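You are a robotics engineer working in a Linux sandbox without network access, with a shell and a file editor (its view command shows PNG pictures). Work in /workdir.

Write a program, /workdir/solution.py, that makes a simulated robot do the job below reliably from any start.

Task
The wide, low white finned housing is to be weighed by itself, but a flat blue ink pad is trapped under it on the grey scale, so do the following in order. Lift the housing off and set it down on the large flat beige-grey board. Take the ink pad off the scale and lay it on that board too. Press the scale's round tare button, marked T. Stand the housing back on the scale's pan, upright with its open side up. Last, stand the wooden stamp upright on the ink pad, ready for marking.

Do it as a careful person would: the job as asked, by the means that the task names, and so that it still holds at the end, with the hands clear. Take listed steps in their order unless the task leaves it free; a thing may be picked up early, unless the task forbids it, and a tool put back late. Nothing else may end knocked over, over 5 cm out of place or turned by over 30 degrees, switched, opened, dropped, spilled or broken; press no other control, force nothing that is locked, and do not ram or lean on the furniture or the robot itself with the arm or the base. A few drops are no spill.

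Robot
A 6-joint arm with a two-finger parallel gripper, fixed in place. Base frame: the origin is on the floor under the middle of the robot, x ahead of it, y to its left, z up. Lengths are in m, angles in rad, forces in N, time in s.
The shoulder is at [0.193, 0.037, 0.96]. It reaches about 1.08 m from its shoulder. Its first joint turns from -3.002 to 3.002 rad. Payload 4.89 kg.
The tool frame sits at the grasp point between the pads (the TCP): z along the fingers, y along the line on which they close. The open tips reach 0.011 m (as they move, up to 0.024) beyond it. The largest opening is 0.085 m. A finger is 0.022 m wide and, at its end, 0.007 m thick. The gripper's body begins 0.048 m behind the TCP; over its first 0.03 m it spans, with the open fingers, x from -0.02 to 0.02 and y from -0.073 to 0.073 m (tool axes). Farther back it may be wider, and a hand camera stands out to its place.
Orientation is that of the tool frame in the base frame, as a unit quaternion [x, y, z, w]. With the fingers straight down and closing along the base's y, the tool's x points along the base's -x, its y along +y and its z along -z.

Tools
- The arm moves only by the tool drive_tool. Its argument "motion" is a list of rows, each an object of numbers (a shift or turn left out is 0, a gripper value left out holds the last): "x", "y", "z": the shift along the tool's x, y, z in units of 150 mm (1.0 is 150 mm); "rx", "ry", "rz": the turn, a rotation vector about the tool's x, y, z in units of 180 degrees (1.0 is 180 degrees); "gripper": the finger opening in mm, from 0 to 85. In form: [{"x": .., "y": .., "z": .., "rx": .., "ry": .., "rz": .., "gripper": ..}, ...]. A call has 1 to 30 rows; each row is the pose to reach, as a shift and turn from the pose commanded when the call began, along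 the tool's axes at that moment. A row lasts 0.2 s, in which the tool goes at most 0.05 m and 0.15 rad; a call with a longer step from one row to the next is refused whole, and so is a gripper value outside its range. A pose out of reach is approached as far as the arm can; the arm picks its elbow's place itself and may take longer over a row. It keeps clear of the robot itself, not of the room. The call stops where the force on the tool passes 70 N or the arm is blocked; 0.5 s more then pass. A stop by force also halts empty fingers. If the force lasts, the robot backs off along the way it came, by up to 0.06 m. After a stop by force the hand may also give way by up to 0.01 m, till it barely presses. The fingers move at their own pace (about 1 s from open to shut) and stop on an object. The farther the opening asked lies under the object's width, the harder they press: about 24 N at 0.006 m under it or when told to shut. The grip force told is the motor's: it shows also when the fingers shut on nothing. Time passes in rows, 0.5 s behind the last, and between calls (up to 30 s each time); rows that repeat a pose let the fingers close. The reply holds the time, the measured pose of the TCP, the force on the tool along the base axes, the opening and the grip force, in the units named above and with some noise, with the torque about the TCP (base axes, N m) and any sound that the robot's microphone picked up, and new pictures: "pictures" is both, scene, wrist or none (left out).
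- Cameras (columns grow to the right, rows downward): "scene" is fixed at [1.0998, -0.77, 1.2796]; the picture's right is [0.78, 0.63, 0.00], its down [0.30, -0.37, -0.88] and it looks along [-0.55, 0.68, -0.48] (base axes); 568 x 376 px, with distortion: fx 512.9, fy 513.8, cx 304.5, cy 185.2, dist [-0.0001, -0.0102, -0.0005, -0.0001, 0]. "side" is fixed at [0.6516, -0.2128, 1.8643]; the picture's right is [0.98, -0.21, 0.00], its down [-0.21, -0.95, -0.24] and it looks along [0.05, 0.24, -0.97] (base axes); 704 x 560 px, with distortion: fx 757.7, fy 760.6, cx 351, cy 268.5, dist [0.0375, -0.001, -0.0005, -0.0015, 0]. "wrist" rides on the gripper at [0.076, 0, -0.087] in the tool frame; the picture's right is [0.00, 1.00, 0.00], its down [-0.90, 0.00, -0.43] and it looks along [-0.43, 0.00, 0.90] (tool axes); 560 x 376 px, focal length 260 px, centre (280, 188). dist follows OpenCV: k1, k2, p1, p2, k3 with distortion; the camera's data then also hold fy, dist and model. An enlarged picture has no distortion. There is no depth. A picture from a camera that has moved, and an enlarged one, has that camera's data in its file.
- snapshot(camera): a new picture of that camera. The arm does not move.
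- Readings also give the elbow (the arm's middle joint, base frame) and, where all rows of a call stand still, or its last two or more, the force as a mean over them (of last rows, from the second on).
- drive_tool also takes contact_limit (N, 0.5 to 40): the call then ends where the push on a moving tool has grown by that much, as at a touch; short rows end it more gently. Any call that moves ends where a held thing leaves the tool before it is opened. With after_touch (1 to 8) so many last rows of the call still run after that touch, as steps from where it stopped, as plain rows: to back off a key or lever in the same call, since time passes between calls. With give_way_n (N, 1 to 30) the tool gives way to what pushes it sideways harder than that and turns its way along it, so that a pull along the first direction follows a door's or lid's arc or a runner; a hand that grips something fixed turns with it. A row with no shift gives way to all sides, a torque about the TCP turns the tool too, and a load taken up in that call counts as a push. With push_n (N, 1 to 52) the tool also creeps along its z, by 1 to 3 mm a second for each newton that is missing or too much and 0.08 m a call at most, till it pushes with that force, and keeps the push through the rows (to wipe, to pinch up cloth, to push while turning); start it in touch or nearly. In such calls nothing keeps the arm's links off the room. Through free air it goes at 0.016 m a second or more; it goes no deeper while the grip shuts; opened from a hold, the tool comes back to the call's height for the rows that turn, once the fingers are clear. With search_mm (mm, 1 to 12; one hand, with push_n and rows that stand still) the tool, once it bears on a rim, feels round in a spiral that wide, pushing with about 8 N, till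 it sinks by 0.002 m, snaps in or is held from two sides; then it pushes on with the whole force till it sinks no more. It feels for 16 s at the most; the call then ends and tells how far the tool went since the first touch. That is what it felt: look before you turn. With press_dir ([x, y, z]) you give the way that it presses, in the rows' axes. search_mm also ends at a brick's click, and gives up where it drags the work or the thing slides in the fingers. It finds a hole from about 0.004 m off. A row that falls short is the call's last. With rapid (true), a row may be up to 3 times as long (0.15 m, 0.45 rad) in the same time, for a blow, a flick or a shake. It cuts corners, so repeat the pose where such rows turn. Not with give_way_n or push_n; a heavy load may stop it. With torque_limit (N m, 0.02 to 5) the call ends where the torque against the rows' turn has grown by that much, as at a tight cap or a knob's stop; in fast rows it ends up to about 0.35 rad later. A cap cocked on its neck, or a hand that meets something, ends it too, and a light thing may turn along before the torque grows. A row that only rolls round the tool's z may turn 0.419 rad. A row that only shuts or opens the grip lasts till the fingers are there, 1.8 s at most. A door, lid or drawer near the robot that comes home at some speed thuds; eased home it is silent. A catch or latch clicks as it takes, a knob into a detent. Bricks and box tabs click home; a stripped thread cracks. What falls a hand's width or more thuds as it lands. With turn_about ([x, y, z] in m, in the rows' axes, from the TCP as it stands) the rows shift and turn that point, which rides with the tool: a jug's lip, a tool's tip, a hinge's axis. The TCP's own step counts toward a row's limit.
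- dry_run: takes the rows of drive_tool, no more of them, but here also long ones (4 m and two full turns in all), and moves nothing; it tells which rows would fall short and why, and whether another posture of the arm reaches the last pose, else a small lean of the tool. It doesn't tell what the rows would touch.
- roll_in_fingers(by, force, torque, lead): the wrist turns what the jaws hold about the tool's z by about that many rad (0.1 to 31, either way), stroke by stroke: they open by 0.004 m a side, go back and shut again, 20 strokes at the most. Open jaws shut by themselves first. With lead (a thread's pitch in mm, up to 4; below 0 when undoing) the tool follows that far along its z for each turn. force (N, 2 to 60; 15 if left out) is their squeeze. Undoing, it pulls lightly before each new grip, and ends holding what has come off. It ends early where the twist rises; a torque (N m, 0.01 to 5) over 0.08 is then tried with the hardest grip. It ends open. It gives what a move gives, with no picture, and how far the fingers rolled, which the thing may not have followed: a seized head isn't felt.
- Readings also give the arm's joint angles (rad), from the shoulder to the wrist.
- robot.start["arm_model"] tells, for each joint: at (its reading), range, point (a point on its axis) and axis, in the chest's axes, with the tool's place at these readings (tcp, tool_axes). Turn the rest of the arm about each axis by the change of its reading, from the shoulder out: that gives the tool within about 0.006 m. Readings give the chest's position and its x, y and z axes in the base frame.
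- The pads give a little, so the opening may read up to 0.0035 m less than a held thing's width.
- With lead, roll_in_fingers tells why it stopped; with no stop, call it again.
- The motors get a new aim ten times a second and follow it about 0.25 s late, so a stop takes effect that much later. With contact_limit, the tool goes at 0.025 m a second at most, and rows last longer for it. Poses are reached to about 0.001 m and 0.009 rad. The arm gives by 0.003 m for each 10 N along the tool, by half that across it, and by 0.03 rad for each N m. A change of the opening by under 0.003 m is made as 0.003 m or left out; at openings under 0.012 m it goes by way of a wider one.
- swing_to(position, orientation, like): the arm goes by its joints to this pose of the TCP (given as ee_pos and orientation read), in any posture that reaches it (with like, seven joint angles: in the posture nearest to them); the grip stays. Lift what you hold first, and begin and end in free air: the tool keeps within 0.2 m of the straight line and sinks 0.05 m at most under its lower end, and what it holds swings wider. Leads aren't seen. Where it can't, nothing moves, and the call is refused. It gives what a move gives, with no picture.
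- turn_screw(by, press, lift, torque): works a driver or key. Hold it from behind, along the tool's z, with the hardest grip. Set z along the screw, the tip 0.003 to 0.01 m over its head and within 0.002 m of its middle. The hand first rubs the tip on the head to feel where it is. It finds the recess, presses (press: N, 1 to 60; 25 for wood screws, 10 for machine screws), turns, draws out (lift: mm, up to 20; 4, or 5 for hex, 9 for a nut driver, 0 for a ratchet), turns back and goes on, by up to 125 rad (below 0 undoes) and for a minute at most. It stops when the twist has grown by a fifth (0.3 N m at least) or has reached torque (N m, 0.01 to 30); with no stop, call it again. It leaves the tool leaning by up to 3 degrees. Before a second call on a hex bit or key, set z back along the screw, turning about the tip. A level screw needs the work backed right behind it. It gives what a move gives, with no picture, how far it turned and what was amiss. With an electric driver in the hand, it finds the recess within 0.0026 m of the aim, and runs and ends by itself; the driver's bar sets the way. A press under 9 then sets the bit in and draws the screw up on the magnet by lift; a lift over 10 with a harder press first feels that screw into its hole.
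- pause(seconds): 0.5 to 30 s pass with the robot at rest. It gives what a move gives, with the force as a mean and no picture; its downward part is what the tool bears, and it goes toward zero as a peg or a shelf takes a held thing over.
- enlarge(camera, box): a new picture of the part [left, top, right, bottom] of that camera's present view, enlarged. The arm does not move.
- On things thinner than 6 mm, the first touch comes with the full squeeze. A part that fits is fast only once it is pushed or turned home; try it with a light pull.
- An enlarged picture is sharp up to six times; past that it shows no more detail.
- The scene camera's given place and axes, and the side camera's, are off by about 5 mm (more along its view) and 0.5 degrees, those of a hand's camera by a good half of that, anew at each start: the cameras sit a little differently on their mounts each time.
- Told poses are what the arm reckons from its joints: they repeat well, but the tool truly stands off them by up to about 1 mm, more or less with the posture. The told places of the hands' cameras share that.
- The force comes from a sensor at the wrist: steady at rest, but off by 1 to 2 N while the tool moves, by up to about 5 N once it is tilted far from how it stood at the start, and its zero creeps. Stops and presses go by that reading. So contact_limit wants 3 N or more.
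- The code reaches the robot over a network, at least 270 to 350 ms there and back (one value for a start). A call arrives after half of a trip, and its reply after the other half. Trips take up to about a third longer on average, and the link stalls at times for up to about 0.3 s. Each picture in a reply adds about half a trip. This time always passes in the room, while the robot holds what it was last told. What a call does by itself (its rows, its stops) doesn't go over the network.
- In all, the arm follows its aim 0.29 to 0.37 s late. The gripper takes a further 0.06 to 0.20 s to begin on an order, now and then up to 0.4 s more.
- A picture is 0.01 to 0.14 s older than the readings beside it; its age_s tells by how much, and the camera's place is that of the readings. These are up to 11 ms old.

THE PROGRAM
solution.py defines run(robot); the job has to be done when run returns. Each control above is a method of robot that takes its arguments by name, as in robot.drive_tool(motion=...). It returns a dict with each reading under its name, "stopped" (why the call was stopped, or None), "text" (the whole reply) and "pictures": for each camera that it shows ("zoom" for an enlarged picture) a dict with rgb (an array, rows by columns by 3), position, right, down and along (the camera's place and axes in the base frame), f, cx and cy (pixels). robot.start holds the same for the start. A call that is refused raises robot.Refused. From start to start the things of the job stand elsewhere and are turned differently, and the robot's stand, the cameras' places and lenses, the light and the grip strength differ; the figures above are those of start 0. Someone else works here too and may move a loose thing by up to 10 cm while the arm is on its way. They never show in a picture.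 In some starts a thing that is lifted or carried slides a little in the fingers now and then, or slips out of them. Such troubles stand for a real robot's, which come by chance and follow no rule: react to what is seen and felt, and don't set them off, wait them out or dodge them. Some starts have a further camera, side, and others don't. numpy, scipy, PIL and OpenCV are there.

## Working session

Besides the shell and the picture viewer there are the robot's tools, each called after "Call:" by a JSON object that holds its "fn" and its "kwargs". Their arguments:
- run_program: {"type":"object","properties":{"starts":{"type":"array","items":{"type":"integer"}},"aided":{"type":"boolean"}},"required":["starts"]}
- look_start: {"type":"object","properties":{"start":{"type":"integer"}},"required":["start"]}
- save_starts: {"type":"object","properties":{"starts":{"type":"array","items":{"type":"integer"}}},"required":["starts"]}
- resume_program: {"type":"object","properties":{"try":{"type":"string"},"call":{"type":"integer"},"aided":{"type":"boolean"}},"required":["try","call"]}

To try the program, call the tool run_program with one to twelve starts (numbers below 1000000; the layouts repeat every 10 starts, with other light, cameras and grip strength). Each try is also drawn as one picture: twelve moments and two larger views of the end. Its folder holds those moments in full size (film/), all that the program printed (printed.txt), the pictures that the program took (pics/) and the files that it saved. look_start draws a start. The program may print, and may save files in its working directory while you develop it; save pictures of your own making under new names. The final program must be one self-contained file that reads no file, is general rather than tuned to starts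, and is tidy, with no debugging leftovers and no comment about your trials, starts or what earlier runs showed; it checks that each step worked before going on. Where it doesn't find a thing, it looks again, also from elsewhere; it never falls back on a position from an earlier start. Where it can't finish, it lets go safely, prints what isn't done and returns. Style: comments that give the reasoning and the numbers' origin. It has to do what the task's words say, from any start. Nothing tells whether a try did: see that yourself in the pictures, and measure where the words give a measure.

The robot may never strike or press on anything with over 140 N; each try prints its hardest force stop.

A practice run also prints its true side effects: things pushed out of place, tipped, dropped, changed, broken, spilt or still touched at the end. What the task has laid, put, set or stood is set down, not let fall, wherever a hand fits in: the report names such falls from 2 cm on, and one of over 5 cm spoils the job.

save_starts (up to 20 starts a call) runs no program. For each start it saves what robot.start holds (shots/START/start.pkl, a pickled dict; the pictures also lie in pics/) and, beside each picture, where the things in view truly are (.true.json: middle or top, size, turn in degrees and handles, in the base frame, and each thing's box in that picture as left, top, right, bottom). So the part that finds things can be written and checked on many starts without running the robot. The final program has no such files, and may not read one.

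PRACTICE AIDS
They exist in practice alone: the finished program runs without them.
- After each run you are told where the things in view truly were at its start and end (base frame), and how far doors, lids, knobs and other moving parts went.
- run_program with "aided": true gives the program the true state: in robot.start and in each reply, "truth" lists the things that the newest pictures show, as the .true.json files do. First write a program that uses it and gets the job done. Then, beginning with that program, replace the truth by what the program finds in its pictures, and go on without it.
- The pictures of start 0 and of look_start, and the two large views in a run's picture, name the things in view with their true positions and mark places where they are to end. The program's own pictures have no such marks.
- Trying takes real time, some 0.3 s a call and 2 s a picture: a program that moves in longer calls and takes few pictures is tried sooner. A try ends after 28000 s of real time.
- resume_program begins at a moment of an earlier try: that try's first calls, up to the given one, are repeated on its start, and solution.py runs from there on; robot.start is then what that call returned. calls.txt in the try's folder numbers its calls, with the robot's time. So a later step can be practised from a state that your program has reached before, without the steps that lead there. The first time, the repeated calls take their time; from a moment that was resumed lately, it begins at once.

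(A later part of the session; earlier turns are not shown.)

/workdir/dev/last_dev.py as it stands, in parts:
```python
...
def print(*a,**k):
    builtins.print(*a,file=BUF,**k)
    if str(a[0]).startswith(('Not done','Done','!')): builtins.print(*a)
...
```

```bash
cd /workdir && sed -n 420,830p solution.py
```

```text
def fit_edges(name, pose, pivot, spread, views, masks, reaches=(8, 4, 2, 1.5)):
    """Move pose until the thing's edges lie on those in the views.

    spread tells how far it is expected to shift and turn about pivot. Six more values in it
    have the camera's error on its mount fitted too, and the views corrected by it. The edges
    are sought within each of the reaches in turn, in units of the tolerance.
    """
    points = EDGES[name][:, :3]

    def misses(values, found):
        placed = transform(nudged(pose, pivot, values * spread), points)
        if len(values) > 6:
            for view in views:
                view.camera = view.told @ frame(*(values * spread)[6:].reshape(2, 3))
        return np.concatenate([((view.project(placed) - places) * normals).sum(axis=1)
                               for view, (places, normals, _, _) in zip(views, found)])

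    def residuals(values, found, sharp, softness):
        miss = misses(values, found)[sharp]
        # Far misses are other edges, and count only by their logarithm.
        return np.r_[np.sign(miss) * softness * np.sqrt(np.log1p((miss / softness) ** 2)), values]

    # An edge's place is true to 1.2 px, a shape to 0.0007 m; the board's sides waver by 0.0035 m.
    pixels_a_metre = views[0].focal / np.linalg.norm(pivot[:3, 3] - views[0].camera[:3, 3])
    tolerance = max(1.2, (0.0035 if name == "board" else 0.0007) * pixels_a_metre)
    values = np.zeros(len(spread))
    for reach in np.ceil(tolerance * np.array(reaches)):
        found = [view.edges_near(name, nudged(pose, pivot, values * spread), mask, reach)
                 for view, mask in zip(views, masks)]
        in_sight, sharp = (np.concatenate([item[index] for item in found]) for index in (2, 3))
        values = least_squares(residuals, values, args=(found, sharp, reach / 4), max_nfev=12).x
    hits = (sharp & (np.abs(misses(values, found)) < tolerance)).sum()
    return Fit(nudged(pose, pivot, values * spread), hits / max(in_sight.sum(), 1), in_sight.mean())


def fit_stamp(poses, pivots, spread, view, unhidden):
    """Fit the stamp's outline to the wood in the picture, from the best of the given poses."""
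    pixels = np.concatenate([view.project(transform(pose, hull_points("stamp"))) for pose in poses])
    size = np.array(unhidden.shape[::-1])
    margin = 0.2 * np.ptp(pixels, axis=0).max()
    corner = np.clip(pixels.min(axis=0) - margin, 0, size - 8).astype(int)
    end = np.clip(pixels.max(axis=0) + margin, corner + 8, size).astype(int)
    scale = min(2.0, 110 / (end - corner).max())
    window = np.s_[corner[1]:end[1], corner[0]:end[0]]
    wood, weight = (cv2.resize(image[window], None, fx=scale, fy=scale, interpolation=cv2.INTER_AREA)
                    for image in (view.wood().astype("f4"), unhidden))
    # Wood is believed wherever it shows; its absence only where nothing hides the stamp.
    weight = np.maximum(weight, wood > 0.5)

    def overlap(pose):
        drawn = view.draw_stamp(pose, corner, scale, wood) * weight
        return np.minimum(drawn, wood).sum() / max(np.maximum(drawn, wood).sum(), 1)

    def residuals(values, start, blur):
        drawn = view.draw_stamp(nudged(*start, values * spread), corner, scale, wood)
        return np.r_[0.5 * cv2.GaussianBlur((drawn - wood) * weight, (0, 0), blur).ravel(), values]

    def slopes(values, start, blur):
        # The drawing has whole pixels, so differences are taken over 0.5 mm and 1 degree.
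        steps = np.diag(np.repeat((0.0005, 0.017), 3) / spread)
        return np.array([(residuals(values + step, start, blur) - residuals(values - step, start, blur))
                         / (2 * step.sum()) for step in steps]).T

    fits = []
    for start in sorted(zip(poses, pivots), key=lambda start: -overlap(start[0]))[:5]:
        values = np.zeros(6)
        for blur in (3.0, 1.0):
            values = least_squares(residuals, values, slopes, args=(start, blur), max_nfev=10).x
        fits.append(((residuals(values, start, 1.0) ** 2).sum(), nudged(*start, values * spread)))
    pose = min(fits, key=lambda fit: fit[0])[1]
    outline = view.project(transform(pose, np.concatenate([BLOCK, *HANDLE_RINGS[1:3]])))
    return Fit(pose, overlap(pose), (sample(unhidden, outline[None]) > 0.5).mean())


def find_flat(name, view, unhidden, last, table, ground):
    """Pose of the housing, pad, board or scale at rest, tried first where it last was; or None."""
    def best_of(poses, rise, tilt):
        # The round housing shows no turn.
        spread = np.array([0.02, 0.02, rise, tilt, tilt, 1e-4 if name == "housing" else 0.2])
        fits = [fit_edges(name, pose, frame(middle_of(name, pose)), spread, [view], [unhidden])
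                for pose in poses]
        # The right pose puts 88 to 100 % of the points in sight on an edge, a wrong one 80 at most.
        fits = [fit for fit in fits if fit.agreement > 0.82 and fit.in_sight > LEAST_IN_SIGHT[name]
                and (name != "pad" or view.shows_felt(fit.pose, unhidden))]
        return max(fits, key=lambda fit: fit.agreement * fit.in_sight, default=None)

    # Board and scale lie flat on the table; the other two may have come to rest across a step.
    tilt = 0.15 if name in ("housing", "pad") else 0.003
    fit = best_of([] if last is None else [last], 0.01, tilt) or best_of(
        [pose for height in FOOT_HEIGHTS[name]
         for pose in view.likely_places(name, table + height, unhidden)], 0.01, tilt)
    if fit:
        # One picture tells tilt and height poorly, so lying flat on the ground wins a near tie.
        top = transform(fit.pose, (0, 0, SIZE[name][2]))
        place = view.point_at(view.project(top), ground(top) + SIZE[name][2]) - (0, 0, SIZE[name][2])
        level = best_of([upright(place, yaw_of(fit.pose))], 0.001, 0.003)
        if level and level.agreement > fit.agreement - 0.04:
            fit = level
    return fit and fit.pose


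def find_stamp(view, others, ground):
    """Pose of the stamp, standing or lying on the ground (a function of the place); or None."""
    _, _, sizes, pixels = cv2.connectedComponentsWithStats((view.wood() > 0.5).astype(np.uint8))
    corners = np.concatenate([corners for corners, _ in STAMP_PARTS])
    eye = view.camera[:3, 3]
    for blob in 1 + np.argsort(-sizes[1:, cv2.CC_STAT_AREA])[:4]:
        floor = ground(np.zeros(3))
        for _ in range(2):
            floor = ground(view.point_at(pixels[blob], floor + 0.025))
        place = view.point_at(pixels[blob], floor + 0.025)
        area = sizes[blob, cv2.CC_STAT_AREA] * ((place - eye) @ view.camera[:3, 2] / view.focal) ** 2
        # From any side the stamp shows 10 to 35 square centimetres of wood.
        if not (0.0007 < area < 0.0045 and np.array_equal(np.clip(place[:2], *WORK_AREA), place[:2])):
            continue
        poses = []
        for turn, middle in STAMP_RESTS:
            for yaw in turns(20):
                pose = upright((0, 0, 0), yaw) @ frame(turn=turn) @ frame((0, 0, -middle))
                rise = -transform(pose, corners)[:, 2].min()
                poses.append(frame(view.point_at(pixels[blob], floor + rise)) @ pose)
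        nearer = {name: pose for name, pose in others.items()
                  if distance_to(name, pose, eye) < np.linalg.norm((place - eye)[:2])}
        fit = fit_stamp(poses, [frame(middle_of("stamp", pose)) for pose in poses],
                        np.array([0.02, 0.02, 0.002, 0.07, 0.07, 0.5]), view, view.unhidden(nearer))
        # A part of a standing stamp can pass for a lying one, so all of it has to be in sight.
        if fit.agreement > 0.8 and fit.in_sight > 0.94:
            return fit.pose
    return None


def find_held(name, view, in_hand):
    """Pose in the tool frame of a held thing, which may have slid and swung; or None."""
    unhidden = view.unhidden({})
    starts = [(frame((0, 0, -slide)) @ view.tool, swing) for slide in (0, 0.01, 0.02)
              for swing in ((0, 0, 0), (0, 0.3, 0), (0, -0.3, 0), (0, 0.7, 0), (0, -0.7, 0),
                            (0.15, 0, 0), (-0.15, 0, 0))]
    poses = [pivot @ frame(turn=swing) @ in_hand for pivot, swing in starts]
    pivots = [pivot for pivot, _ in starts]
    if name == "stamp":
        fit = fit_stamp(poses, pivots, np.array([0.003, 0.002, 0.005, 0.03, 0.1, 0.2]), view, unhidden)
        # Seen from its top it shows little wood and agrees less; that will do if it has not moved.
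        unmoved = np.less(difference(fit.pose, poses[0]), (0.005, 0.07)).all()
        good = fit.agreement > (0.7 if unmoved else 0.85) and fit.in_sight > 0.6
    else:
        spread = np.array([0.005, 0.002, 0.005, 0.05, 0.1, 0.03 if name == "pad" else 1e-4])
        # A wide search can stray to the fins, so it is made only if a narrow one fails. A short
        # arc fixes the tilt poorly, so of two like fits the less turned one is taken.
        fit = fit_edges(name, poses[0], pivots[0], spread, [view], [unhidden], (3, 1.5))
        if fit.agreement <= 0.7:
            fit = max((fit_edges(name, *start, spread, [view], [unhidden]) for start in zip(poses, pivots)),
                      key=lambda fit: (fit.agreement > 0.7, fit.agreement ** 2 * fit.in_sight
                                       - 0.3 * difference(fit.pose, poses[0])[1]))
        # Of the held housing only a quarter is in the picture.
        good = fit.agreement > 0.7 and fit.in_sight > 0.18
    return np.linalg.inv(view.tool) @ fit.pose if good else None


class Eye:
    """The wrist camera, with what has been learnt of its mounting and its colours."""

    def __init__(self, robot):
        self.robot = robot
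        self.mount = np.linalg.inv(tool_pose(robot.start)) @ camera_pose(robot.start["pictures"]["wrist"])
        self.mount_error = np.eye(4)
        self.gains = np.ones(3, "f4")

    def picture(self, opening):
        return View(self.robot.snapshot(camera="wrist")["pictures"]["wrist"], self, opening)

    def calibrate(self, views, scale, housing):
        """Learn the mount's error from views of the scale, and white from the housing's ring.

        Gives the scale's true pose, or None if the views do not agree.
        """
        # The mount is told to about 3 mm and 0.3 degrees.
        spread = np.array([0.02, 0.02, 0.02, 0.002, 0.002, 0.1, *[0.004] * 3, *[0.006] * 3])
        masks = [view.unhidden({"housing": housing}) for view in views]
        fit = fit_edges("scale", scale, scale, spread, views, masks)
        if fit.agreement < 0.85:
            return None
        self.mount_error = np.linalg.inv(views[0].told) @ views[0].camera
        ring = transform(housing, circle(np.mean(RING_RADII), SIZE["housing"][2]))
        white = np.median(np.concatenate([sample(view.rgb, view.project(ring)[None])[0]
                                          for view in views]), axis=0)
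        self.gains = self.gains * white.mean() / white
        return fit.pose

# ---------------------------------------------------------------------------- the arm

class Arm:
    """Moves the tool to poses given in the base frame, and keeps the last readings."""

    # Link lengths, from the joints' points in robot.start["arm_model"].
    TOOL_LENGTH, WRIST_LINK, SIDE_OFFSET = 0.242, 0.100, 0.134
    JOINT_RADIUS = 0.065    # covers the housings of the wrist's joints
    MOST_STRETCH = 0.805    # upper arm and forearm make 0.817 m; the elbow stays a little bent
    MOST_ROLL = 2.95        # the last joint ends at 3.05 rad

    def __init__(self, robot):
        self.robot = robot
        self.reading = robot.start
        self.clicks = 0
        chest = np.array(robot.start["chest axes"]).T
        self.shoulder = robot.start["chest position"] + chest @ robot.start["arm_model"]["point"][0]

    @property
    def pose(self):
        return tool_pose(self.reading)

    @property
    def opening(self):
        return self.reading["opening"]

    def posture(self, tools):
        """For tool poses: first joint's angle, last joint's angle, and the forearm's end."""
        y, z = tools[..., :3, 1], tools[..., :3, 2]
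        wrist = tools[..., :3, 3] - self.TOOL_LENGTH * z - self.shoulder
        radius = np.maximum(np.hypot(wrist[..., 0], wrist[..., 1]), self.SIDE_OFFSET)
        swing = np.arctan2(wrist[..., 1], wrist[..., 0]) - np.arcsin(self.SIDE_OFFSET / radius)
        side = np.stack([-np.sin(swing), np.cos(swing), 0 * swing], axis=-1)
        link = np.cross(z, side)
        link /= np.linalg.norm(link, axis=-1, keepdims=True)
        roll = np.arctan2((y * link).sum(-1), (y * np.cross(link, z)).sum(-1))
        return swing, roll, self.shoulder + wrist - self.WRIST_LINK * link - self.SIDE_OFFSET * side

    def within_reach(self, tools):
        """The poses, drawn in level towards the shoulder as far as they lie out of reach."""
        forearm = self.posture(tools)[2] - self.shoulder
        out = np.linalg.norm(forearm[:, :2], axis=1)
        most = np.sqrt(np.maximum(self.MOST_STRETCH ** 2 - forearm[:, 2] ** 2, 0))
        tools = tools.copy()
        tools[:, :2, 3] -= forearm[:, :2] * np.maximum(1 - most / out, 0)[:, None]
        return tools

    def reaches(self, tools):
        _, roll, forearm = self.posture(tools)
        stretch = np.linalg.norm(forearm - self.shoulder, axis=-1)
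        # Under 0.25 m the elbow is folded nearly to its end.
        return (stretch > 0.25) & (stretch < self.MOST_STRETCH) & (np.abs(roll) < self.MOST_ROLL)

    def coordinates(self, tool):
        """x, y, z, yaw, lean, roll for hand_pose, the yaw counted as the last joint turns.

        A straight line in these never winds that joint over its end.
        """
        swing, roll, _ = self.posture(tool)
        level = tool @ FINGERS_DOWN
        yaw = yaw_of(level)
        yaw += 2 * np.pi * np.round((swing - roll - yaw) / (2 * np.pi))
        tilt = Rotation.from_matrix((upright((0, 0, 0), -yaw) @ level)[:3, :3]).as_rotvec()
        return np.r_[tool[:3, 3], yaw, -tilt[1], tilt[0]]

    def drive(self, rows, **options):
        self.reading = self.robot.drive_tool(motion=rows, **options)
        self.clicks += "click" in str(self.reading.get("heard", ""))
        return not self.reading["stopped"]

    def follow(self, path, speed, opening=None, **options):
        """Go through the poses of path at speed (m/s). False if the move was stopped or fell short."""
        path = np.array([self.pose, *path])
        # A row lasts 0.2 s; it turns by 0.12 rad at the most, of the 0.15 rad allowed.
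        turn_step = min(0.12, speed * 1.2)
        steps = np.array([difference(a, b) for a, b in zip(path, path[1:])])
        rows_so_far = np.r_[0, np.cumsum((steps / (0.2 * speed, turn_step)).max(axis=1) + 1e-6)]
        count = int(np.ceil(rows_so_far[-1]))
        poses = []
        for at in np.interp(np.arange(1, count + 1) * rows_so_far[-1] / count,
                            rows_so_far, np.arange(len(path))):
            index = min(int(at), len(path) - 2)
            step = np.linalg.inv(path[index]) @ path[index + 1]
            turn = Rotation.from_matrix(step[:3, :3]).as_rotvec()
            poses.append(path[index] @ frame(step[:3, 3] * (at - index), turn * (at - index)))
        # A call takes 30 rows, and 20 keep its whole turn under half a circle.
        for first in range(0, count, 20):
            origin = np.linalg.inv(self.pose)
            rows = []
            for pose in poses[first:first + 20]:
                step = origin @ pose
                values = np.r_[step[:3, 3] / 0.15,
                               Rotation.from_matrix(step[:3, :3]).as_rotvec() / np.pi]
                rows.append(dict(zip(("x", "y", "z", "rx", "ry", "rz"), values.tolist())))
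                if opening is not None:
                    rows[-1]["gripper"] = 1000 * opening
            # A pose is reached to 0.001 m and 0.009 rad; far more means that it was out of reach.
            if not self.drive(rows, **options) or np.greater(difference(self.pose, pose), (0.008, 0.028)).any():
                return False
        return True

    def feel(self, tool, force):
        """Creep straight to a pose. True if a touch of that force ended the move before."""
        return not self.follow([tool], 0.02, contact_limit=force)

    def push(self, force):
        """Push along the fingers with that force for 1.6 s, time enough to creep 0.015 m."""
        self.drive([{"z": 0.0}] * 8, push_n=force)

    def grip(self, opening):
        self.drive([{"gripper": 1000 * opening}] * 2)


# ---------------------------------------------------------------------------- the job

FREE_SPEED, CARRY_SPEED = 0.2, 0.07     # m/s; a thing that slips out at 0.07 lands where it is
STANDOFF = 0.06             # from here the camera sees the whole thing between the fingers
CARRY_GAP = 0.02            # a carried thing clears the ground by this, so a slip is a short fall
ROUTE_STEP, LEG = 0.008, 10     # a route's poses are this far apart; a leg has so many of them
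MOST_LEAN = np.radians(62)  # farther, and the wrist nears the pose where two of its axes align
ATTEMPTS = 6


class Job:
    def __init__(self, robot):
        self.arm = Arm(robot)
        self.eye = Eye(robot)
        self.things = {}                # name: pose where it was last seen
        self.table = USUAL_TABLE_HEIGHT
        self.held = None                # name of the thing in the fingers
        self.in_hand = None             # its pose in the tool frame
        self.width = 0.0                # the width of what the fingers last went for
        self.bad_takes = []             # tool poses from which taking a thing has failed

    # ------------------------------------------------------------ free space

    def ground(self, points, radius=0.0, without=()):
        """Height of the highest known thing within radius of each point, seen from above."""
        height = np.full(points.shape[:-1], self.table)
        for name, pose in self.things.items():
            if name not in (*without, self.held):
                near = distance_to(name, pose, points) < radius
                height = np.where(near, np.maximum(height, top_of(name, pose)), height)
        if "scale" in self.things:
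            button = transform(self.things["scale"], BUTTON)
            near = np.linalg.norm(points[..., :2] - button[:2], axis=-1) < BUTTON_RADIUS + radius
            # Counted 0.003 m higher than it is, so that nothing brushes it.
            height = np.where(near, np.maximum(height, button[2] + 0.003), height)
        return height

    def floor_for(self, name, points):
        """As ground, of only those things on which the named one can rest."""
        return self.ground(points, without=STACKING[STACKING.index(name):])

    def headroom(self, tools, opening, margin, without=()):
        """For tool poses: the least height of hand and wrist over what is under them."""
        balls = hand_balls(opening)
        centres = tools[:, None, :3, 3] + np.einsum("nij,bj->nbi", tools[:, :3, :3], balls[:, :3])
        centres = np.concatenate([centres, self.arm.posture(tools)[2][:, None]], axis=1)
        radii = np.r_[balls[:, 3], self.arm.JOINT_RADIUS]
        return (centres[..., 2] - radii - self.ground(centres, radii + margin, without)).min(axis=1)

    def load_points(self, tools):
        """Where the held thing's outline and inside would be at these tool poses."""
        points = hull_points(self.held)
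        middle = points.mean(axis=0)
        points = np.r_[points, (points + np.roll(points, 1, axis=0)) / 2,
                       (points + middle * (1, 1, 0) + points * (0, 0, 1)) / 2]
        return np.array([transform(tool @ self.in_hand, points) for tool in tools])

    def route(self, goal, bulge=0.0):
        """Poses to goal, bowed sideways by bulge and raised just enough to clear all things."""
        start, end = self.arm.coordinates(self.arm.pose), self.arm.coordinates(goal)
        level = end[:2] - start[:2]
        length = np.linalg.norm(level) + abs(bulge) + 0.1 * np.linalg.norm(end[3:] - start[3:])
        share = np.linspace(0, 1, 2 + int(length / ROUTE_STEP))[:, None]
        line = start + share * (end - start)
        sideways = np.array([-level[1], level[0]]) / max(np.linalg.norm(level), 1e-6)
        line[:, :2] += bulge * np.sin(np.pi * share) * sideways
        tools = np.array([hand_pose(row[:3], *row[3:]) for row in line])
        # Drawing a pose in changes what is under it, and raising it changes the reach: so twice.
        for _ in range(2):
            tools = self.arm.within_reach(tools)
            if self.held:
                points = self.load_points(tools)
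                rise = CARRY_GAP - np.minimum((points[..., 2] - self.ground(points, 0.012)).min(axis=1),
                                              self.headroom(tools, self.arm.opening, 0.01))
            else:
                rise = np.maximum(0.02 - self.headroom(tools, OPEN, 0.02), 0)
            # Ramps of 1 in 1 lead up to each rise and down from it.
            tools[:, 2, 3] = (tools[:, 2, 3] + rise - length * np.abs(share - share.T)).max(axis=1)
        return tools

    def travel(self, goal, opening):
        """Take the empty hand to goal, over everything on the way."""
        for _ in range(2):
            if self.arm.follow([*self.route(goal), goal], FREE_SPEED, opening):
                return
            # The straight way left the arm's reach, or met something: start again from high up.
            why = self.arm.reading["stopped"] or "out of reach"
            self.arm.follow([backed_off(self.arm.pose, STANDOFF)], FREE_SPEED / 2)
            high = self.arm.shoulder * (1, 1, 0) + (0.45, 0, self.table + 0.3)
            self.arm.follow(self.route(hand_pose(high)), FREE_SPEED)
        raise Unfinished(f"the arm was stopped on its way: {why}")

    def carry_route(self, goal):
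        """The low way to goal: round tall things rather than over them, and clear of the stamp."""
        def cost(bulge):
            tools = self.route(goal, bulge)
            points = self.load_points(tools)
            value = abs(bulge) + 10 * points[..., 2].min(axis=1).max()
            # The table ends on the robot's side, so stay at least as far out as the two ends.
            value += 10 * max(0, tools[[0, -1], 0, 3].min() - 0.03 - tools[:, 0, 3].min())
            if self.held != "stamp":
                gap = distance_to("stamp", self.things["stamp"], points).min(axis=1)
                value += 4 * np.maximum(0.05 - gap, 0).mean()
            # A thing that came down on the tare button would press it.
            button = transform(self.things["scale"], BUTTON)
            return value + 0.2 * (np.linalg.norm(points[..., :2] - button[:2], axis=-1).min() < 0.02)
        far = np.linalg.norm(goal[:2, 3] - self.arm.pose[:2, 3]) > 0.05
        return self.route(goal, min(np.linspace(-0.18, 0.18, 13), key=cost) if far else 0.0)
```

```bash
cd /workdir && sed -n 830,1224p solution.py
```

```text
    # ------------------------------------------------------------ looking

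    def picture(self):
        return self.eye.picture(self.arm.opening)

    def look_at(self, target, distance, yaw=None, lean=0.0):
        """Take a picture with target in its upper half, which the fingers leave free.

        The hand stands as nearly at yaw and lean as it can; None if nothing is in reach.
        """
        if yaw is None:
            yaw = self.arm.coordinates(self.arm.pose)[3]
        # In the tool frame: on a line from the camera that is 10 degrees off the fingers.
        seen_at = self.eye.mount[:3, 3] + distance * np.array([-0.17, 0, 0.98])
        choices = sorted(((turn, more) for turn in turns(16) for more in np.radians(range(-45, 46, 15))),
                         key=lambda choice: 0.3 * abs(choice[0]) + max(choice[1], -0.6 * choice[1]))
        tools = np.array([hand_pose(target, yaw + turn, lean + more) @ frame(-seen_at)
                          for turn, more in choices])
        good = self.arm.reaches(tools) & (self.headroom(tools, OPEN, 0.02) > 0.03)
        if not good.any():
            return None
        self.travel(tools[good][0], OPEN)
        return self.picture()

    def find(self, name, view):
        """Pose of a thing at rest in a picture, or None."""
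        last = self.things.get(name)
        # Only what is higher than the thing can hide it; of the stamp, higher than its block.
        top = self.table + (0.02 if name == "stamp" else SIZE[name][2])
        if last is not None and name != "stamp":
            top = top_of(name, last)
        others = {other: pose for other, pose in self.things.items()
                  if other != name and top_of(other, pose) > top + 0.003}
        ground = partial(self.floor_for, name)
        if name == "stamp":
            pose = find_stamp(view, {other: pose for other, pose in others.items()
                                     if other in ("housing", self.held)}, ground)
        else:
            pose = find_flat(name, view, view.unhidden(others), last, self.table, ground)
        # Within what one picture can tell, a thing is level and stands on what is under it.
        if pose is not None and tilt_of(pose) < LEVEL:
            middle = middle_of(name, pose)
            pose = upright(middle - (0, 0, SIZE[name][2] / 2), yaw_of(pose))
            if abs(pose[2, 3] - ground(middle)) < 0.004:
                pose[2, 3] = ground(middle)
        return pose

    def spot(self, name, view):
        """Find a thing in a picture and note where it is. False if it is not seen."""
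        pose = self.find(name, view)
        if pose is not None:
            self.things[name] = pose
        return pose is not None

    def notice_moved(self, view, but):
        """Note where the other loose things are now, if the picture shows them moved."""
        moved = False
        for name in ("housing", "pad", "stamp"):
            pose = self.find(name, view) if name != but else None
            # A passing glance is trusted only where it shows the thing flat on the ground.
            if pose is None or tilt_of(pose) > LEVEL or pose[2, 3] != self.floor_for(name, pose[:3, 3]):
                continue
            # Even so it may be 0.006 m off; and nobody moves a thing by over 0.10 m.
            if 0.006 < np.linalg.norm(pose[:2, 3] - self.things[name][:2, 3]) < 0.12:
                self.things[name], moved = pose, True
        return moved

    def survey(self, names):
        """Look the table over from high up, part by part, until the named things are found."""
        missing = list(names)
        for x, y, distance, yaw in ((0.70, 0.0, 0.58, 0), (0.92, -0.15, 0.50, 0),
                                    (0.65, -0.25, 0.45, 1.5), (0.65, 0.22, 0.50, -1.5),
                                    (0.92, 0.18, 0.45, 0), (0.90, -0.35, 0.40, -1.0),
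                                    (0.55, 0.0, 0.45, 0), (0.78, -0.08, 0.40, 2.5)):
            view = self.look_at(np.array([x, y, self.table]), distance, yaw)
            if view:
                missing = [name for name in missing if not self.spot(name, view)]
            if not missing:
                return
        raise Unfinished("could not find the " + " and the ".join(missing))

    def locate(self, name):
        """Measure a thing from near: where it was, from other sides, then anywhere on the table."""
        distance = {"board": 0.45, "scale": 0.30, "housing": 0.28}.get(name, 0.25)
        yaw = self.arm.coordinates(self.arm.pose)[3]
        for turn, farther in ((0, 1.0), (1.6, 1.3), (-1.6, 1.3), (3.1, 1.6)):
            view = self.look_at(middle_of(name, self.things[name]), distance * farther, yaw + turn)
            if view and self.spot(name, view):
                return
        self.survey([name])

    # ------------------------------------------------------------ choosing the grip and the place

    def usable(self, tools, name, width):
        """Which tool poses are in reach, with their way in, and leave the hand clear of all else."""
        good = -tools[:, 2, 2] > np.cos(MOST_LEAN)
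        for back, opening in ((0, width), (0, approach_opening(width)),
                              (STANDOFF, approach_opening(width))):
            poses = backed_off(tools, back)
            good &= self.arm.reaches(poses) & (self.headroom(poses, opening, 0.004, [name]) > 0)
        return good

    def effort(self, tool, name, width, yaw):
        """A cost for leaning, for turning away from yaw, and for coming near other things."""
        coordinates = self.arm.coordinates(tool)
        lean = np.hypot(*coordinates[4:])
        crowded = self.headroom(tool[None], approach_opening(width), 0.03, [name])[0] < 0
        return lean + 2 * lean ** 2 + 0.15 * abs(coordinates[3] - yaw) + crowded

    def best_release(self, name, goals, grip, width, yaw):
        """(cost, tool pose) of the easiest of the goals for a thing so held; None for none."""
        tools = np.array([goal for goal, _ in goals]).reshape(-1, 4, 4) @ grip
        best = (np.inf, None)
        for index in np.flatnonzero(self.usable(tools, name, width)):
            if goals[index][1] < best[0]:
                cost = goals[index][1] + self.effort(tools[index], name, width, yaw)
                best = min(best, (cost, tools[index]), key=lambda option: option[0])
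        return best

    def plan(self, name, goals):
        """The easiest grip that also allows one of the goals, or None."""
        options = []
        for grip in grips(name):
            take = self.things[name] @ grip.pose
            # Jaws that close on a steep slope would drive the thing into the table.
            if -take[2, 2] > np.cos(MOST_LEAN) and abs(take[2, 1]) < 0.4:
                failures = sum(np.less(difference(take, bad), (0.02, 0.5)).all() for bad in self.bad_takes)
                options.append((grip.cost + 4 * abs(take[2, 1]) + 3 * failures, grip, take))
        yaw = self.arm.coordinates(self.arm.pose)[3]
        best, best_cost = None, np.inf
        for cost, grip, take in sorted(options, key=lambda option: option[0] - option[2][2, 2]):
            if cost + np.arccos(min(-take[2, 2], 1)) >= best_cost or not self.usable(
                    take[None], name, grip.width)[0]:
                continue
            cost += self.effort(take, name, grip.width, yaw)
            if cost < best_cost:
                cost += self.best_release(name, goals, grip.pose, grip.width,
                                          self.arm.coordinates(take)[3])[0]
            if cost < best_cost:
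                best, best_cost = grip, cost
        return best

    def free_places(self, name, radius):
        """Points on the board, well inside its edges, with nothing else within radius."""
        places = transform(self.things["board"], [(x, y, SIZE["board"][2])
                                                  for x in np.linspace(-0.085, 0.085, 5)
                                                  for y in (-0.04, 0, 0.04)])
        return places[self.ground(places, radius, [name]) < places[:, 2] + 0.002]

    def goals(self, name, support):
        """Poses, each with a cost, in which the thing would stand on its support."""
        base = self.things[support]
        if support != "board":
            place = transform(base, SEAT[support])
            # The stamp fits the felt best lengthwise.
            return [(upright(place, yaw_of(base) + yaw), 2 * abs(np.sin(yaw)) * (name == "stamp"))
                    for yaw in turns(24)]
        # The pad gets the end of the board that is nearer to scale and stamp, the housing the other.
        ends = sorted(transform(base, [(-0.085, 0, 0), (0.085, 0, 0)]), key=lambda end: sum(
            np.linalg.norm(end - self.things[other][:3, 3]) for other in ("scale", "stamp")))
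        wish = ends[0 if name == "pad" else 1]
        radius = np.linalg.norm(hull_points(name)[:, :2], axis=1).max()
        return [(upright(place, yaw_of(base) + yaw), 10 * np.linalg.norm(place - wish))
                for place in self.free_places(name, radius + 0.015) for yaw in turns(12)]

    def handier_goals(self, resting):
        """Poses on the board for a lying stamp, from which it can be turned upright next."""
        lying = frame(-middle_of("stamp", resting)) @ resting
        rise = -transform(lying, hull_points("stamp"))[:, 2].min()
        upright_grips = np.array([grip.pose for grip in grips("stamp")
                                  if -grip.pose[2, 2] > np.cos(MOST_LEAN - 0.03)])
        goals = []
        for place in self.free_places("stamp", 0.07):
            for yaw in turns(8):
                goal = upright(place + (0, 0, rise), yaw) @ lying
                takes = goal @ upright_grips
                takes = takes[(np.abs(takes[:, 2, 1]) < 0.15) & (-takes[:, 2, 2] > np.cos(MOST_LEAN))]
                if len(takes):
                    goals.append((goal, 3 * (1 - self.usable(takes, "stamp", 0.027).mean())))
        return goals

    def stands_on(self, name, support):
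        """Whether the last looks show the thing level, and well within its support."""
        pose, base = self.things[name], self.things[support]
        offset = pose[:3, 3] - transform(base, SEAT[support])
        if tilt_of(pose) > np.radians(8) or abs(offset[2]) > 0.007:
            return False
        if support == "board":
            return distance_to(support, base, transform(pose, hull_points(name))).max() < -0.01
        # The pan is 0.14 m wide; the felt leaves the stamp 0.015 m on each side.
        return np.hypot(*offset[:2]) < (0.015 if support == "scale" else 0.012)

    # ------------------------------------------------------------ handling

    def holding(self):
        """Whether the opening fits the thing; the pads give by up to 0.0035 m."""
        return -0.007 < self.arm.opening - self.width < 0.006

    def let_go(self):
        """Open the fingers and draw them out along their length."""
        self.arm.grip(approach_opening(self.width))
        self.held = None
        self.arm.follow([backed_off(self.arm.pose, STANDOFF)], FREE_SPEED / 2)

    def set_down(self):
        """Lower the held thing until it bears on something, and let go. True if it did."""
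        lowest = self.load_points([self.arm.pose])[..., 2].min()
        # 6 N is twice the heaviest thing's weight, and well over the sensor's error.
        touched = self.arm.feel(frame((0, 0, self.table - 0.005 - lowest)) @ self.arm.pose, 6)
        self.things[self.held] = self.arm.pose @ self.in_hand
        kept = self.holding()
        self.let_go()
        return touched and kept

    def pick(self, name, goals):
        """Take hold of the thing in a way that suits one of the goals. False if that failed."""
        looked_from = None
        for _ in range(ATTEMPTS):
            grip = self.plan(name, goals)
            if grip is None:
                return False
            take = self.things[name] @ grip.pose
            if looked_from is not None and np.less(difference(looked_from, take), (0.015, 0.3)).all():
                break
            self.travel(backed_off(take, STANDOFF), approach_opening(grip.width))
            # Someone may have moved things meanwhile, so only a look from right here counts.
            view = self.picture()
            self.notice_moved(view, but=name)
            looked_from = take if self.spot(name, view) else None
            if looked_from is None:
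                self.bad_takes.append(take)
                self.locate(name)
        else:
            return False
        self.width = grip.width
        self.arm.follow([backed_off(take, STANDOFF - 0.01)], FREE_SPEED / 2, approach_opening(grip.width))
        self.arm.feel(take, 5)
        if difference(self.arm.pose, take)[0] < 0.004:
            tool = self.arm.pose
            self.arm.grip(0)
            if self.holding():
                self.held, self.in_hand = name, np.linalg.inv(tool) @ self.things[name]
                return True
        self.bad_takes.append(take)
        self.let_go()
        return False

    def carry(self, goals):
        """Bring the held thing over one of goals(), looking at it and around after each leg.

        False if it is no longer in the fingers as it should be, or cannot get there so held.
        """
        name = self.held
        route, planned = [frame((0, 0, CARRY_GAP)) @ self.arm.pose], False
        for _ in range(40):
            arrived = self.arm.follow(route[:LEG], CARRY_SPEED)
            route = route[LEG:]
            self.things[name] = self.arm.pose @ self.in_hand
            if not self.holding():
                return False
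            view = self.picture()
            in_hand = find_held(name, view, self.in_hand)
            if in_hand is None:
                return False
            # The picture tells its place in the fingers to 0.0015 m and 1.5 degrees.
            middle = frame((0, 0, SIZE[name][2] / 2))
            slid = np.greater(difference(in_hand @ middle, self.in_hand @ middle), (0.003, 0.045)).any()
            if slid:
                self.in_hand = in_hand
                self.things[name] = self.arm.pose @ in_hand
            if self.notice_moved(view, but=name) or slid or not (arrived and planned):
                _, release = self.best_release(name, goals(), np.linalg.inv(self.in_hand), self.width,
                                               self.arm.coordinates(self.arm.pose)[3])
                if release is None:
                    return False
                route, planned = self.carry_route(release), True
            elif len(route) == 0:
                return True
        return False

    def put(self, goals):
        """Carry the held thing to one of goals() and set it down. False if it ended elsewhere."""
        arrived = self.carry(goals)
        # The opening reads true only once the fingers have had time to shut on nothing.
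        if not arrived:
            self.arm.grip(0)
        if self.holding():
            return self.set_down() and arrived
        self.let_go()
        return False

    def transfer(self, name, support):
        """Stand a thing on its support, and see that it does."""
        self.bad_takes = []
        self.locate(support)
        self.locate(name)
        for _ in range(2 * ATTEMPTS):
            goals = partial(self.goals, name, support)
            if self.plan(name, goals()) is None and name == "stamp":
                goals = partial(self.handier_goals, self.things[name])
            set_down = self.pick(name, goals()) and self.put(goals)
            self.locate(name)
            self.locate(support)
            if set_down and self.stands_on(name, support):
                return
        raise Unfinished(f"the {name} could not be stood on the {support}")

    def tare(self):
        """Press the button right down with the shut fingertips; its click tells that it took."""
        for _ in range(3):
            self.locate("scale")
            tip = transform(self.things["scale"], BUTTON) + (0, 0, tip_reach(0))
            tools = np.array([hand_pose(tip, yaw) for yaw in turns(8)])
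            tools = tools[self.arm.reaches(tools) & self.arm.reaches(backed_off(tools, STANDOFF))]
            if len(tools) == 0:
                raise Unfinished("the tare button is out of reach")
            yaw = self.arm.coordinates(self.arm.pose)[3]
            touch = min(tools, key=lambda tool: self.effort(backed_off(tool, 0.01), "scale", 0, yaw))
            self.travel(backed_off(touch, 0.04), 0)
            self.arm.grip(0)
            clicks = self.arm.clicks
            self.arm.feel(backed_off(touch, -0.004), 4)
            # A switch takes up to 40 N. It clicks half way down, so one push more follows the click.
            for force in (12, 25, 45):
                clicked = self.arm.clicks > clicks
                self.arm.push(force)
                if clicked:
                    break
            self.arm.follow([backed_off(touch, STANDOFF)], FREE_SPEED / 2)
            if self.arm.clicks > clicks:
                return
        raise Unfinished("the tare button did not click")

    # ------------------------------------------------------------ first and last

    def prepare(self):
        """Find the things, and measure the camera's mount and the table's height on the scale."""
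        for _ in range(3):
            self.survey(["housing", "scale"])
            # Turning the hand tells the mount's error sideways, leaning it the error in height.
            views = [self.look_at(middle_of("scale", self.things["scale"]), distance, yaw, lean)
                     for yaw, lean, distance in ((1.4, -0.45, 0.30), (-2.6, -0.4, 0.38),
                                                 (-1.9, 0.2, 0.32), (-0.3, 0, 0.32))]
            views = [view for view in views if view]
            scale = self.eye.calibrate(views, self.things["scale"], self.things["housing"]) if views else None
            if scale is not None:
                break
        else:
            raise Unfinished("the views of the scale do not agree")
        self.things["scale"], self.table = upright(scale[:3, 3], yaw_of(scale)), scale[2, 3]
        self.survey(["housing", "board", "stamp"])
        # The pad cannot be seen yet; the task tells that it is under the housing.
        self.things["pad"] = upright(np.r_[self.things["housing"][:2, 3], self.table + SIZE["scale"][2]],
                                     yaw_of(scale))

    def review(self):
        """Look at the result with the hand clear, and mend what has been disturbed."""
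        for _ in range(3):
            for name in ("housing", "scale", "board", "stamp", "pad"):
                self.locate(name)
            wrong = [pair for pair in (("pad", "board"), ("housing", "scale"), ("stamp", "pad"))
                     if not self.stands_on(*pair)]
            if not wrong:
                return
            if wrong[0][0] == "pad":
                self.transfer("stamp", "board")
            self.transfer(*wrong[0])
        raise Unfinished("things do not stay where they are put")

    def give_up(self):
        """Leave nothing in the fingers, and the hand clear."""
        if self.held:
            self.set_down()
        self.arm.follow([backed_off(self.arm.pose, STANDOFF)], FREE_SPEED / 2)


def run(robot):
    job = Job(robot)
    steps = [("find the things", job.prepare),
             ("set the housing on the board", partial(job.transfer, "housing", "board")),
             ("lay the ink pad on the board", partial(job.transfer, "pad", "board")),
             ("press the tare button", job.tare),
             ("stand the housing on the scale", partial(job.transfer, "housing", "scale")),
             ("stand the stamp on the ink pad", partial(job.transfer, "stamp", "pad")),
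             ("check the result", job.review)]
    for index, (_, step) in enumerate(steps):
        try:
            step()
        except (Unfinished, robot.Refused) as why:
            print(f"Not done ({why}):", "; ".join(text for text, _ in steps[index:]))
            with suppress(robot.Refused):
                job.give_up()
            return
    print("Done: the housing is on the tared scale, and the stamp stands on the pad on the board.")
```

```bash
cd /workdir && for s in 100 101 102 103 104 105 106 107 108 109; do echo "== $s: $(wc -l < runs/010_start$s/calls.txt) calls"; cat runs/010_start$s/printed.txt; done; head -30 runs/010_start100/calls.txt
```

```text
== 100: 165 calls
Done: the housing is on the tared scale, and the stamp stands on the pad on the board.
== 101: 138 calls
Done: the housing is on the tared scale, and the stamp stands on the pad on the board.
== 102: 165 calls
Done: the housing is on the tared scale, and the stamp stands on the pad on the board.
== 103: 142 calls
Done: the housing is on the tared scale, and the stamp stands on the pad on the board.
== 104: 171 calls
Done: the housing is on the tared scale, and the stamp stands on the pad on the board.
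== 105: 142 calls
Done: the housing is on the tared scale, and the stamp stands on the pad on the board.
== 106: 152 calls
Done: the housing is on the tared scale, and the stamp stands on the pad on the board.
== 107: 148 calls
Done: the housing is on the tared scale, and the stamp stands on the pad on the board.
== 108: 148 calls
Done: the housing is on the tared scale, and the stamp stands on the pad on the board.
== 109: 169 calls
Done: the housing is on the tared scale, and the stamp stands on the pad on the board.
1 2.2 s drive_tool
2 2.5 s snapshot
3 7.5 s drive_tool
4 7.7 s snapshot
5 12.8 s drive_tool
6 16.6 s drive_tool
7 16.9 s snapshot
8 19.6 s drive_tool
9 19.8 s snapshot
10 23.7 s drive_tool
11 24.0 s snapshot
12 26.8 s drive_tool
13 27.1 s snapshot
14 30.5 s drive_tool
15 30.8 s snapshot
16 34.5 s drive_tool
17 34.8 s snapshot
18 37.9 s drive_tool
19 38.2 s snapshot
20 41.0 s drive_tool
21 41.3 s snapshot
22 43.9 s drive_tool
23 47.4 s drive_tool
24 49.3 s drive_tool
25 50.9 s drive_tool
26 51.2 s snapshot
27 53.7 s drive_tool
28 54.0 s snapshot
29 56.5 s drive_tool
30 56.8 s snapshot
```

View /workdir/runs/010_start100/film.png

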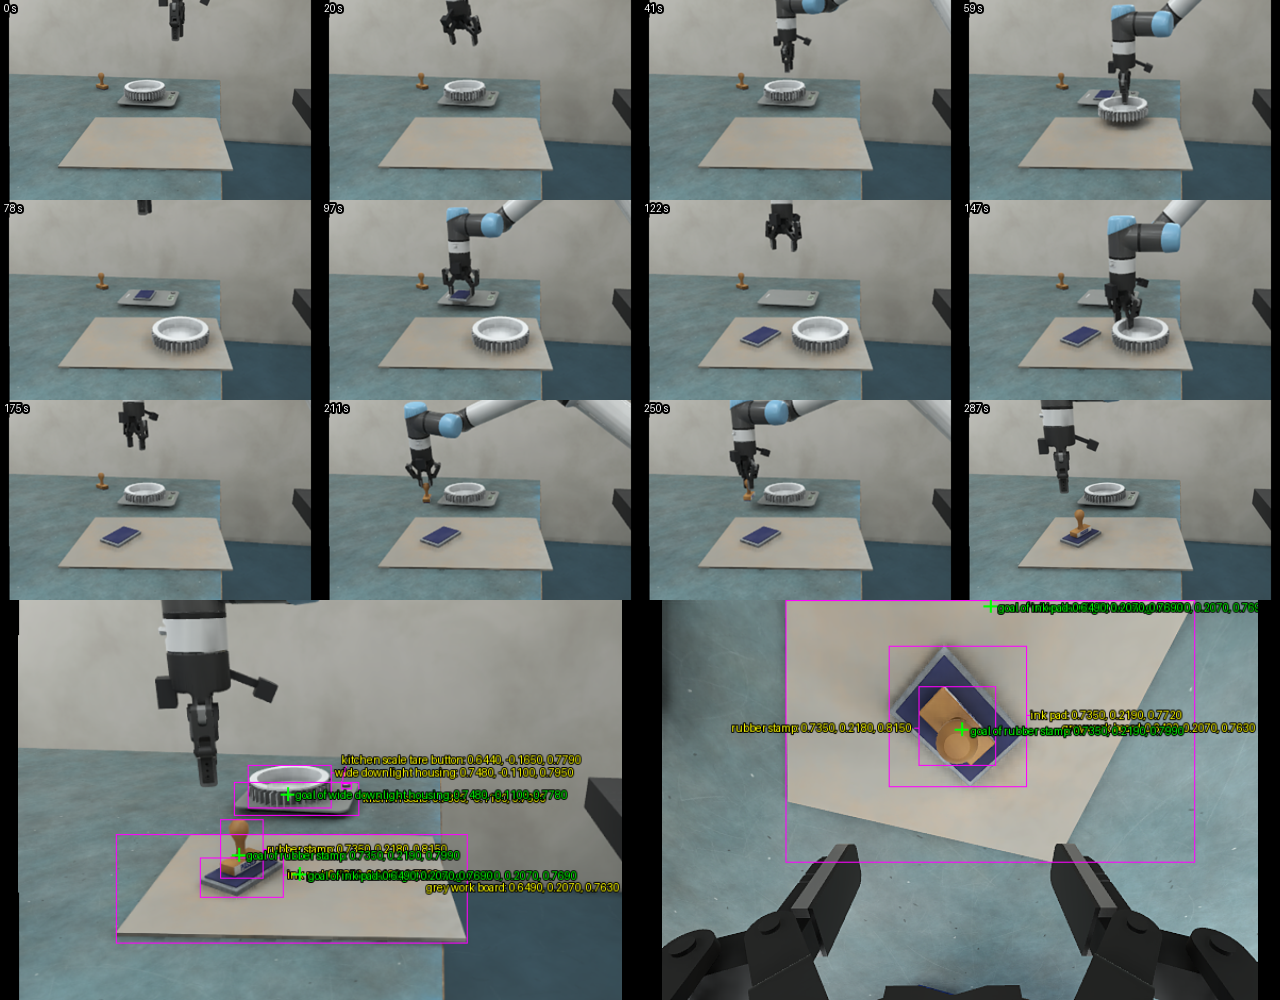

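```bash
cd /workdir && ls runs/010_start100/pics | head -8; ls runs/010_start100/pics | wc -l; cat runs/010_start100/pics/$(ls runs/010_start100/pics | grep json | sed -n 20p); cat > dev/sheet.py <<'EOF'
import sys,glob,os,cv2,numpy as np,json
run=sys.argv[1]; out=sys.argv[2]
lo=int(sys.argv[3]) if len(sys.argv)>3 else 0
hi=int(sys.argv[4]) if len(sys.argv)>4 else 999
fs=sorted(glob.glob(run+'/pics/*wrist*.png')+glob.glob(run+'/pics/*wrist*.jpg'))[lo:hi]
cols=8; w,h=224,150
if len(fs)<=20: cols=5; w,h=360,242
rows=(len(fs)+cols-1)//cols
S=np.zeros((rows*h,cols*w,3),np.uint8)
for i,f in enumerate(fs):
    im=cv2.resize(cv2.imread(f),(w,h),interpolation=cv2.INTER_AREA)
    cv2.putText(im,f"{lo+i}:"+os.path.basename(f)[:3],(3,14),0,0.5,(0,255,255),1)
    S[i//cols*h:(i//cols+1)*h,i%cols*w:(i%cols+1)*w]=im
cv2.imwrite(out,S)
print(len(fs))
EOF
for s in 100 102 104 109; do python3 dev/sheet.py runs/010_start$s /tmp/sheet$s.png; done
```

```text
000_scene.json
000_scene.png
000_side.json
000_side.png
000_wrist.json
000_wrist.png
002_wrist.json
002_wrist.png
134
{"position": [0.5183, 0.1913, 1.0565], "right": [-0.1215, 0.9926, 0.0004], "down": [0.8959, 0.1096, 0.4304], "along": [0.4272, 0.0527, -0.9027], "f": 259.9, "cx": 280.0, "cy": 188.0, "age_s": 0.029}65
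65
68
65
```

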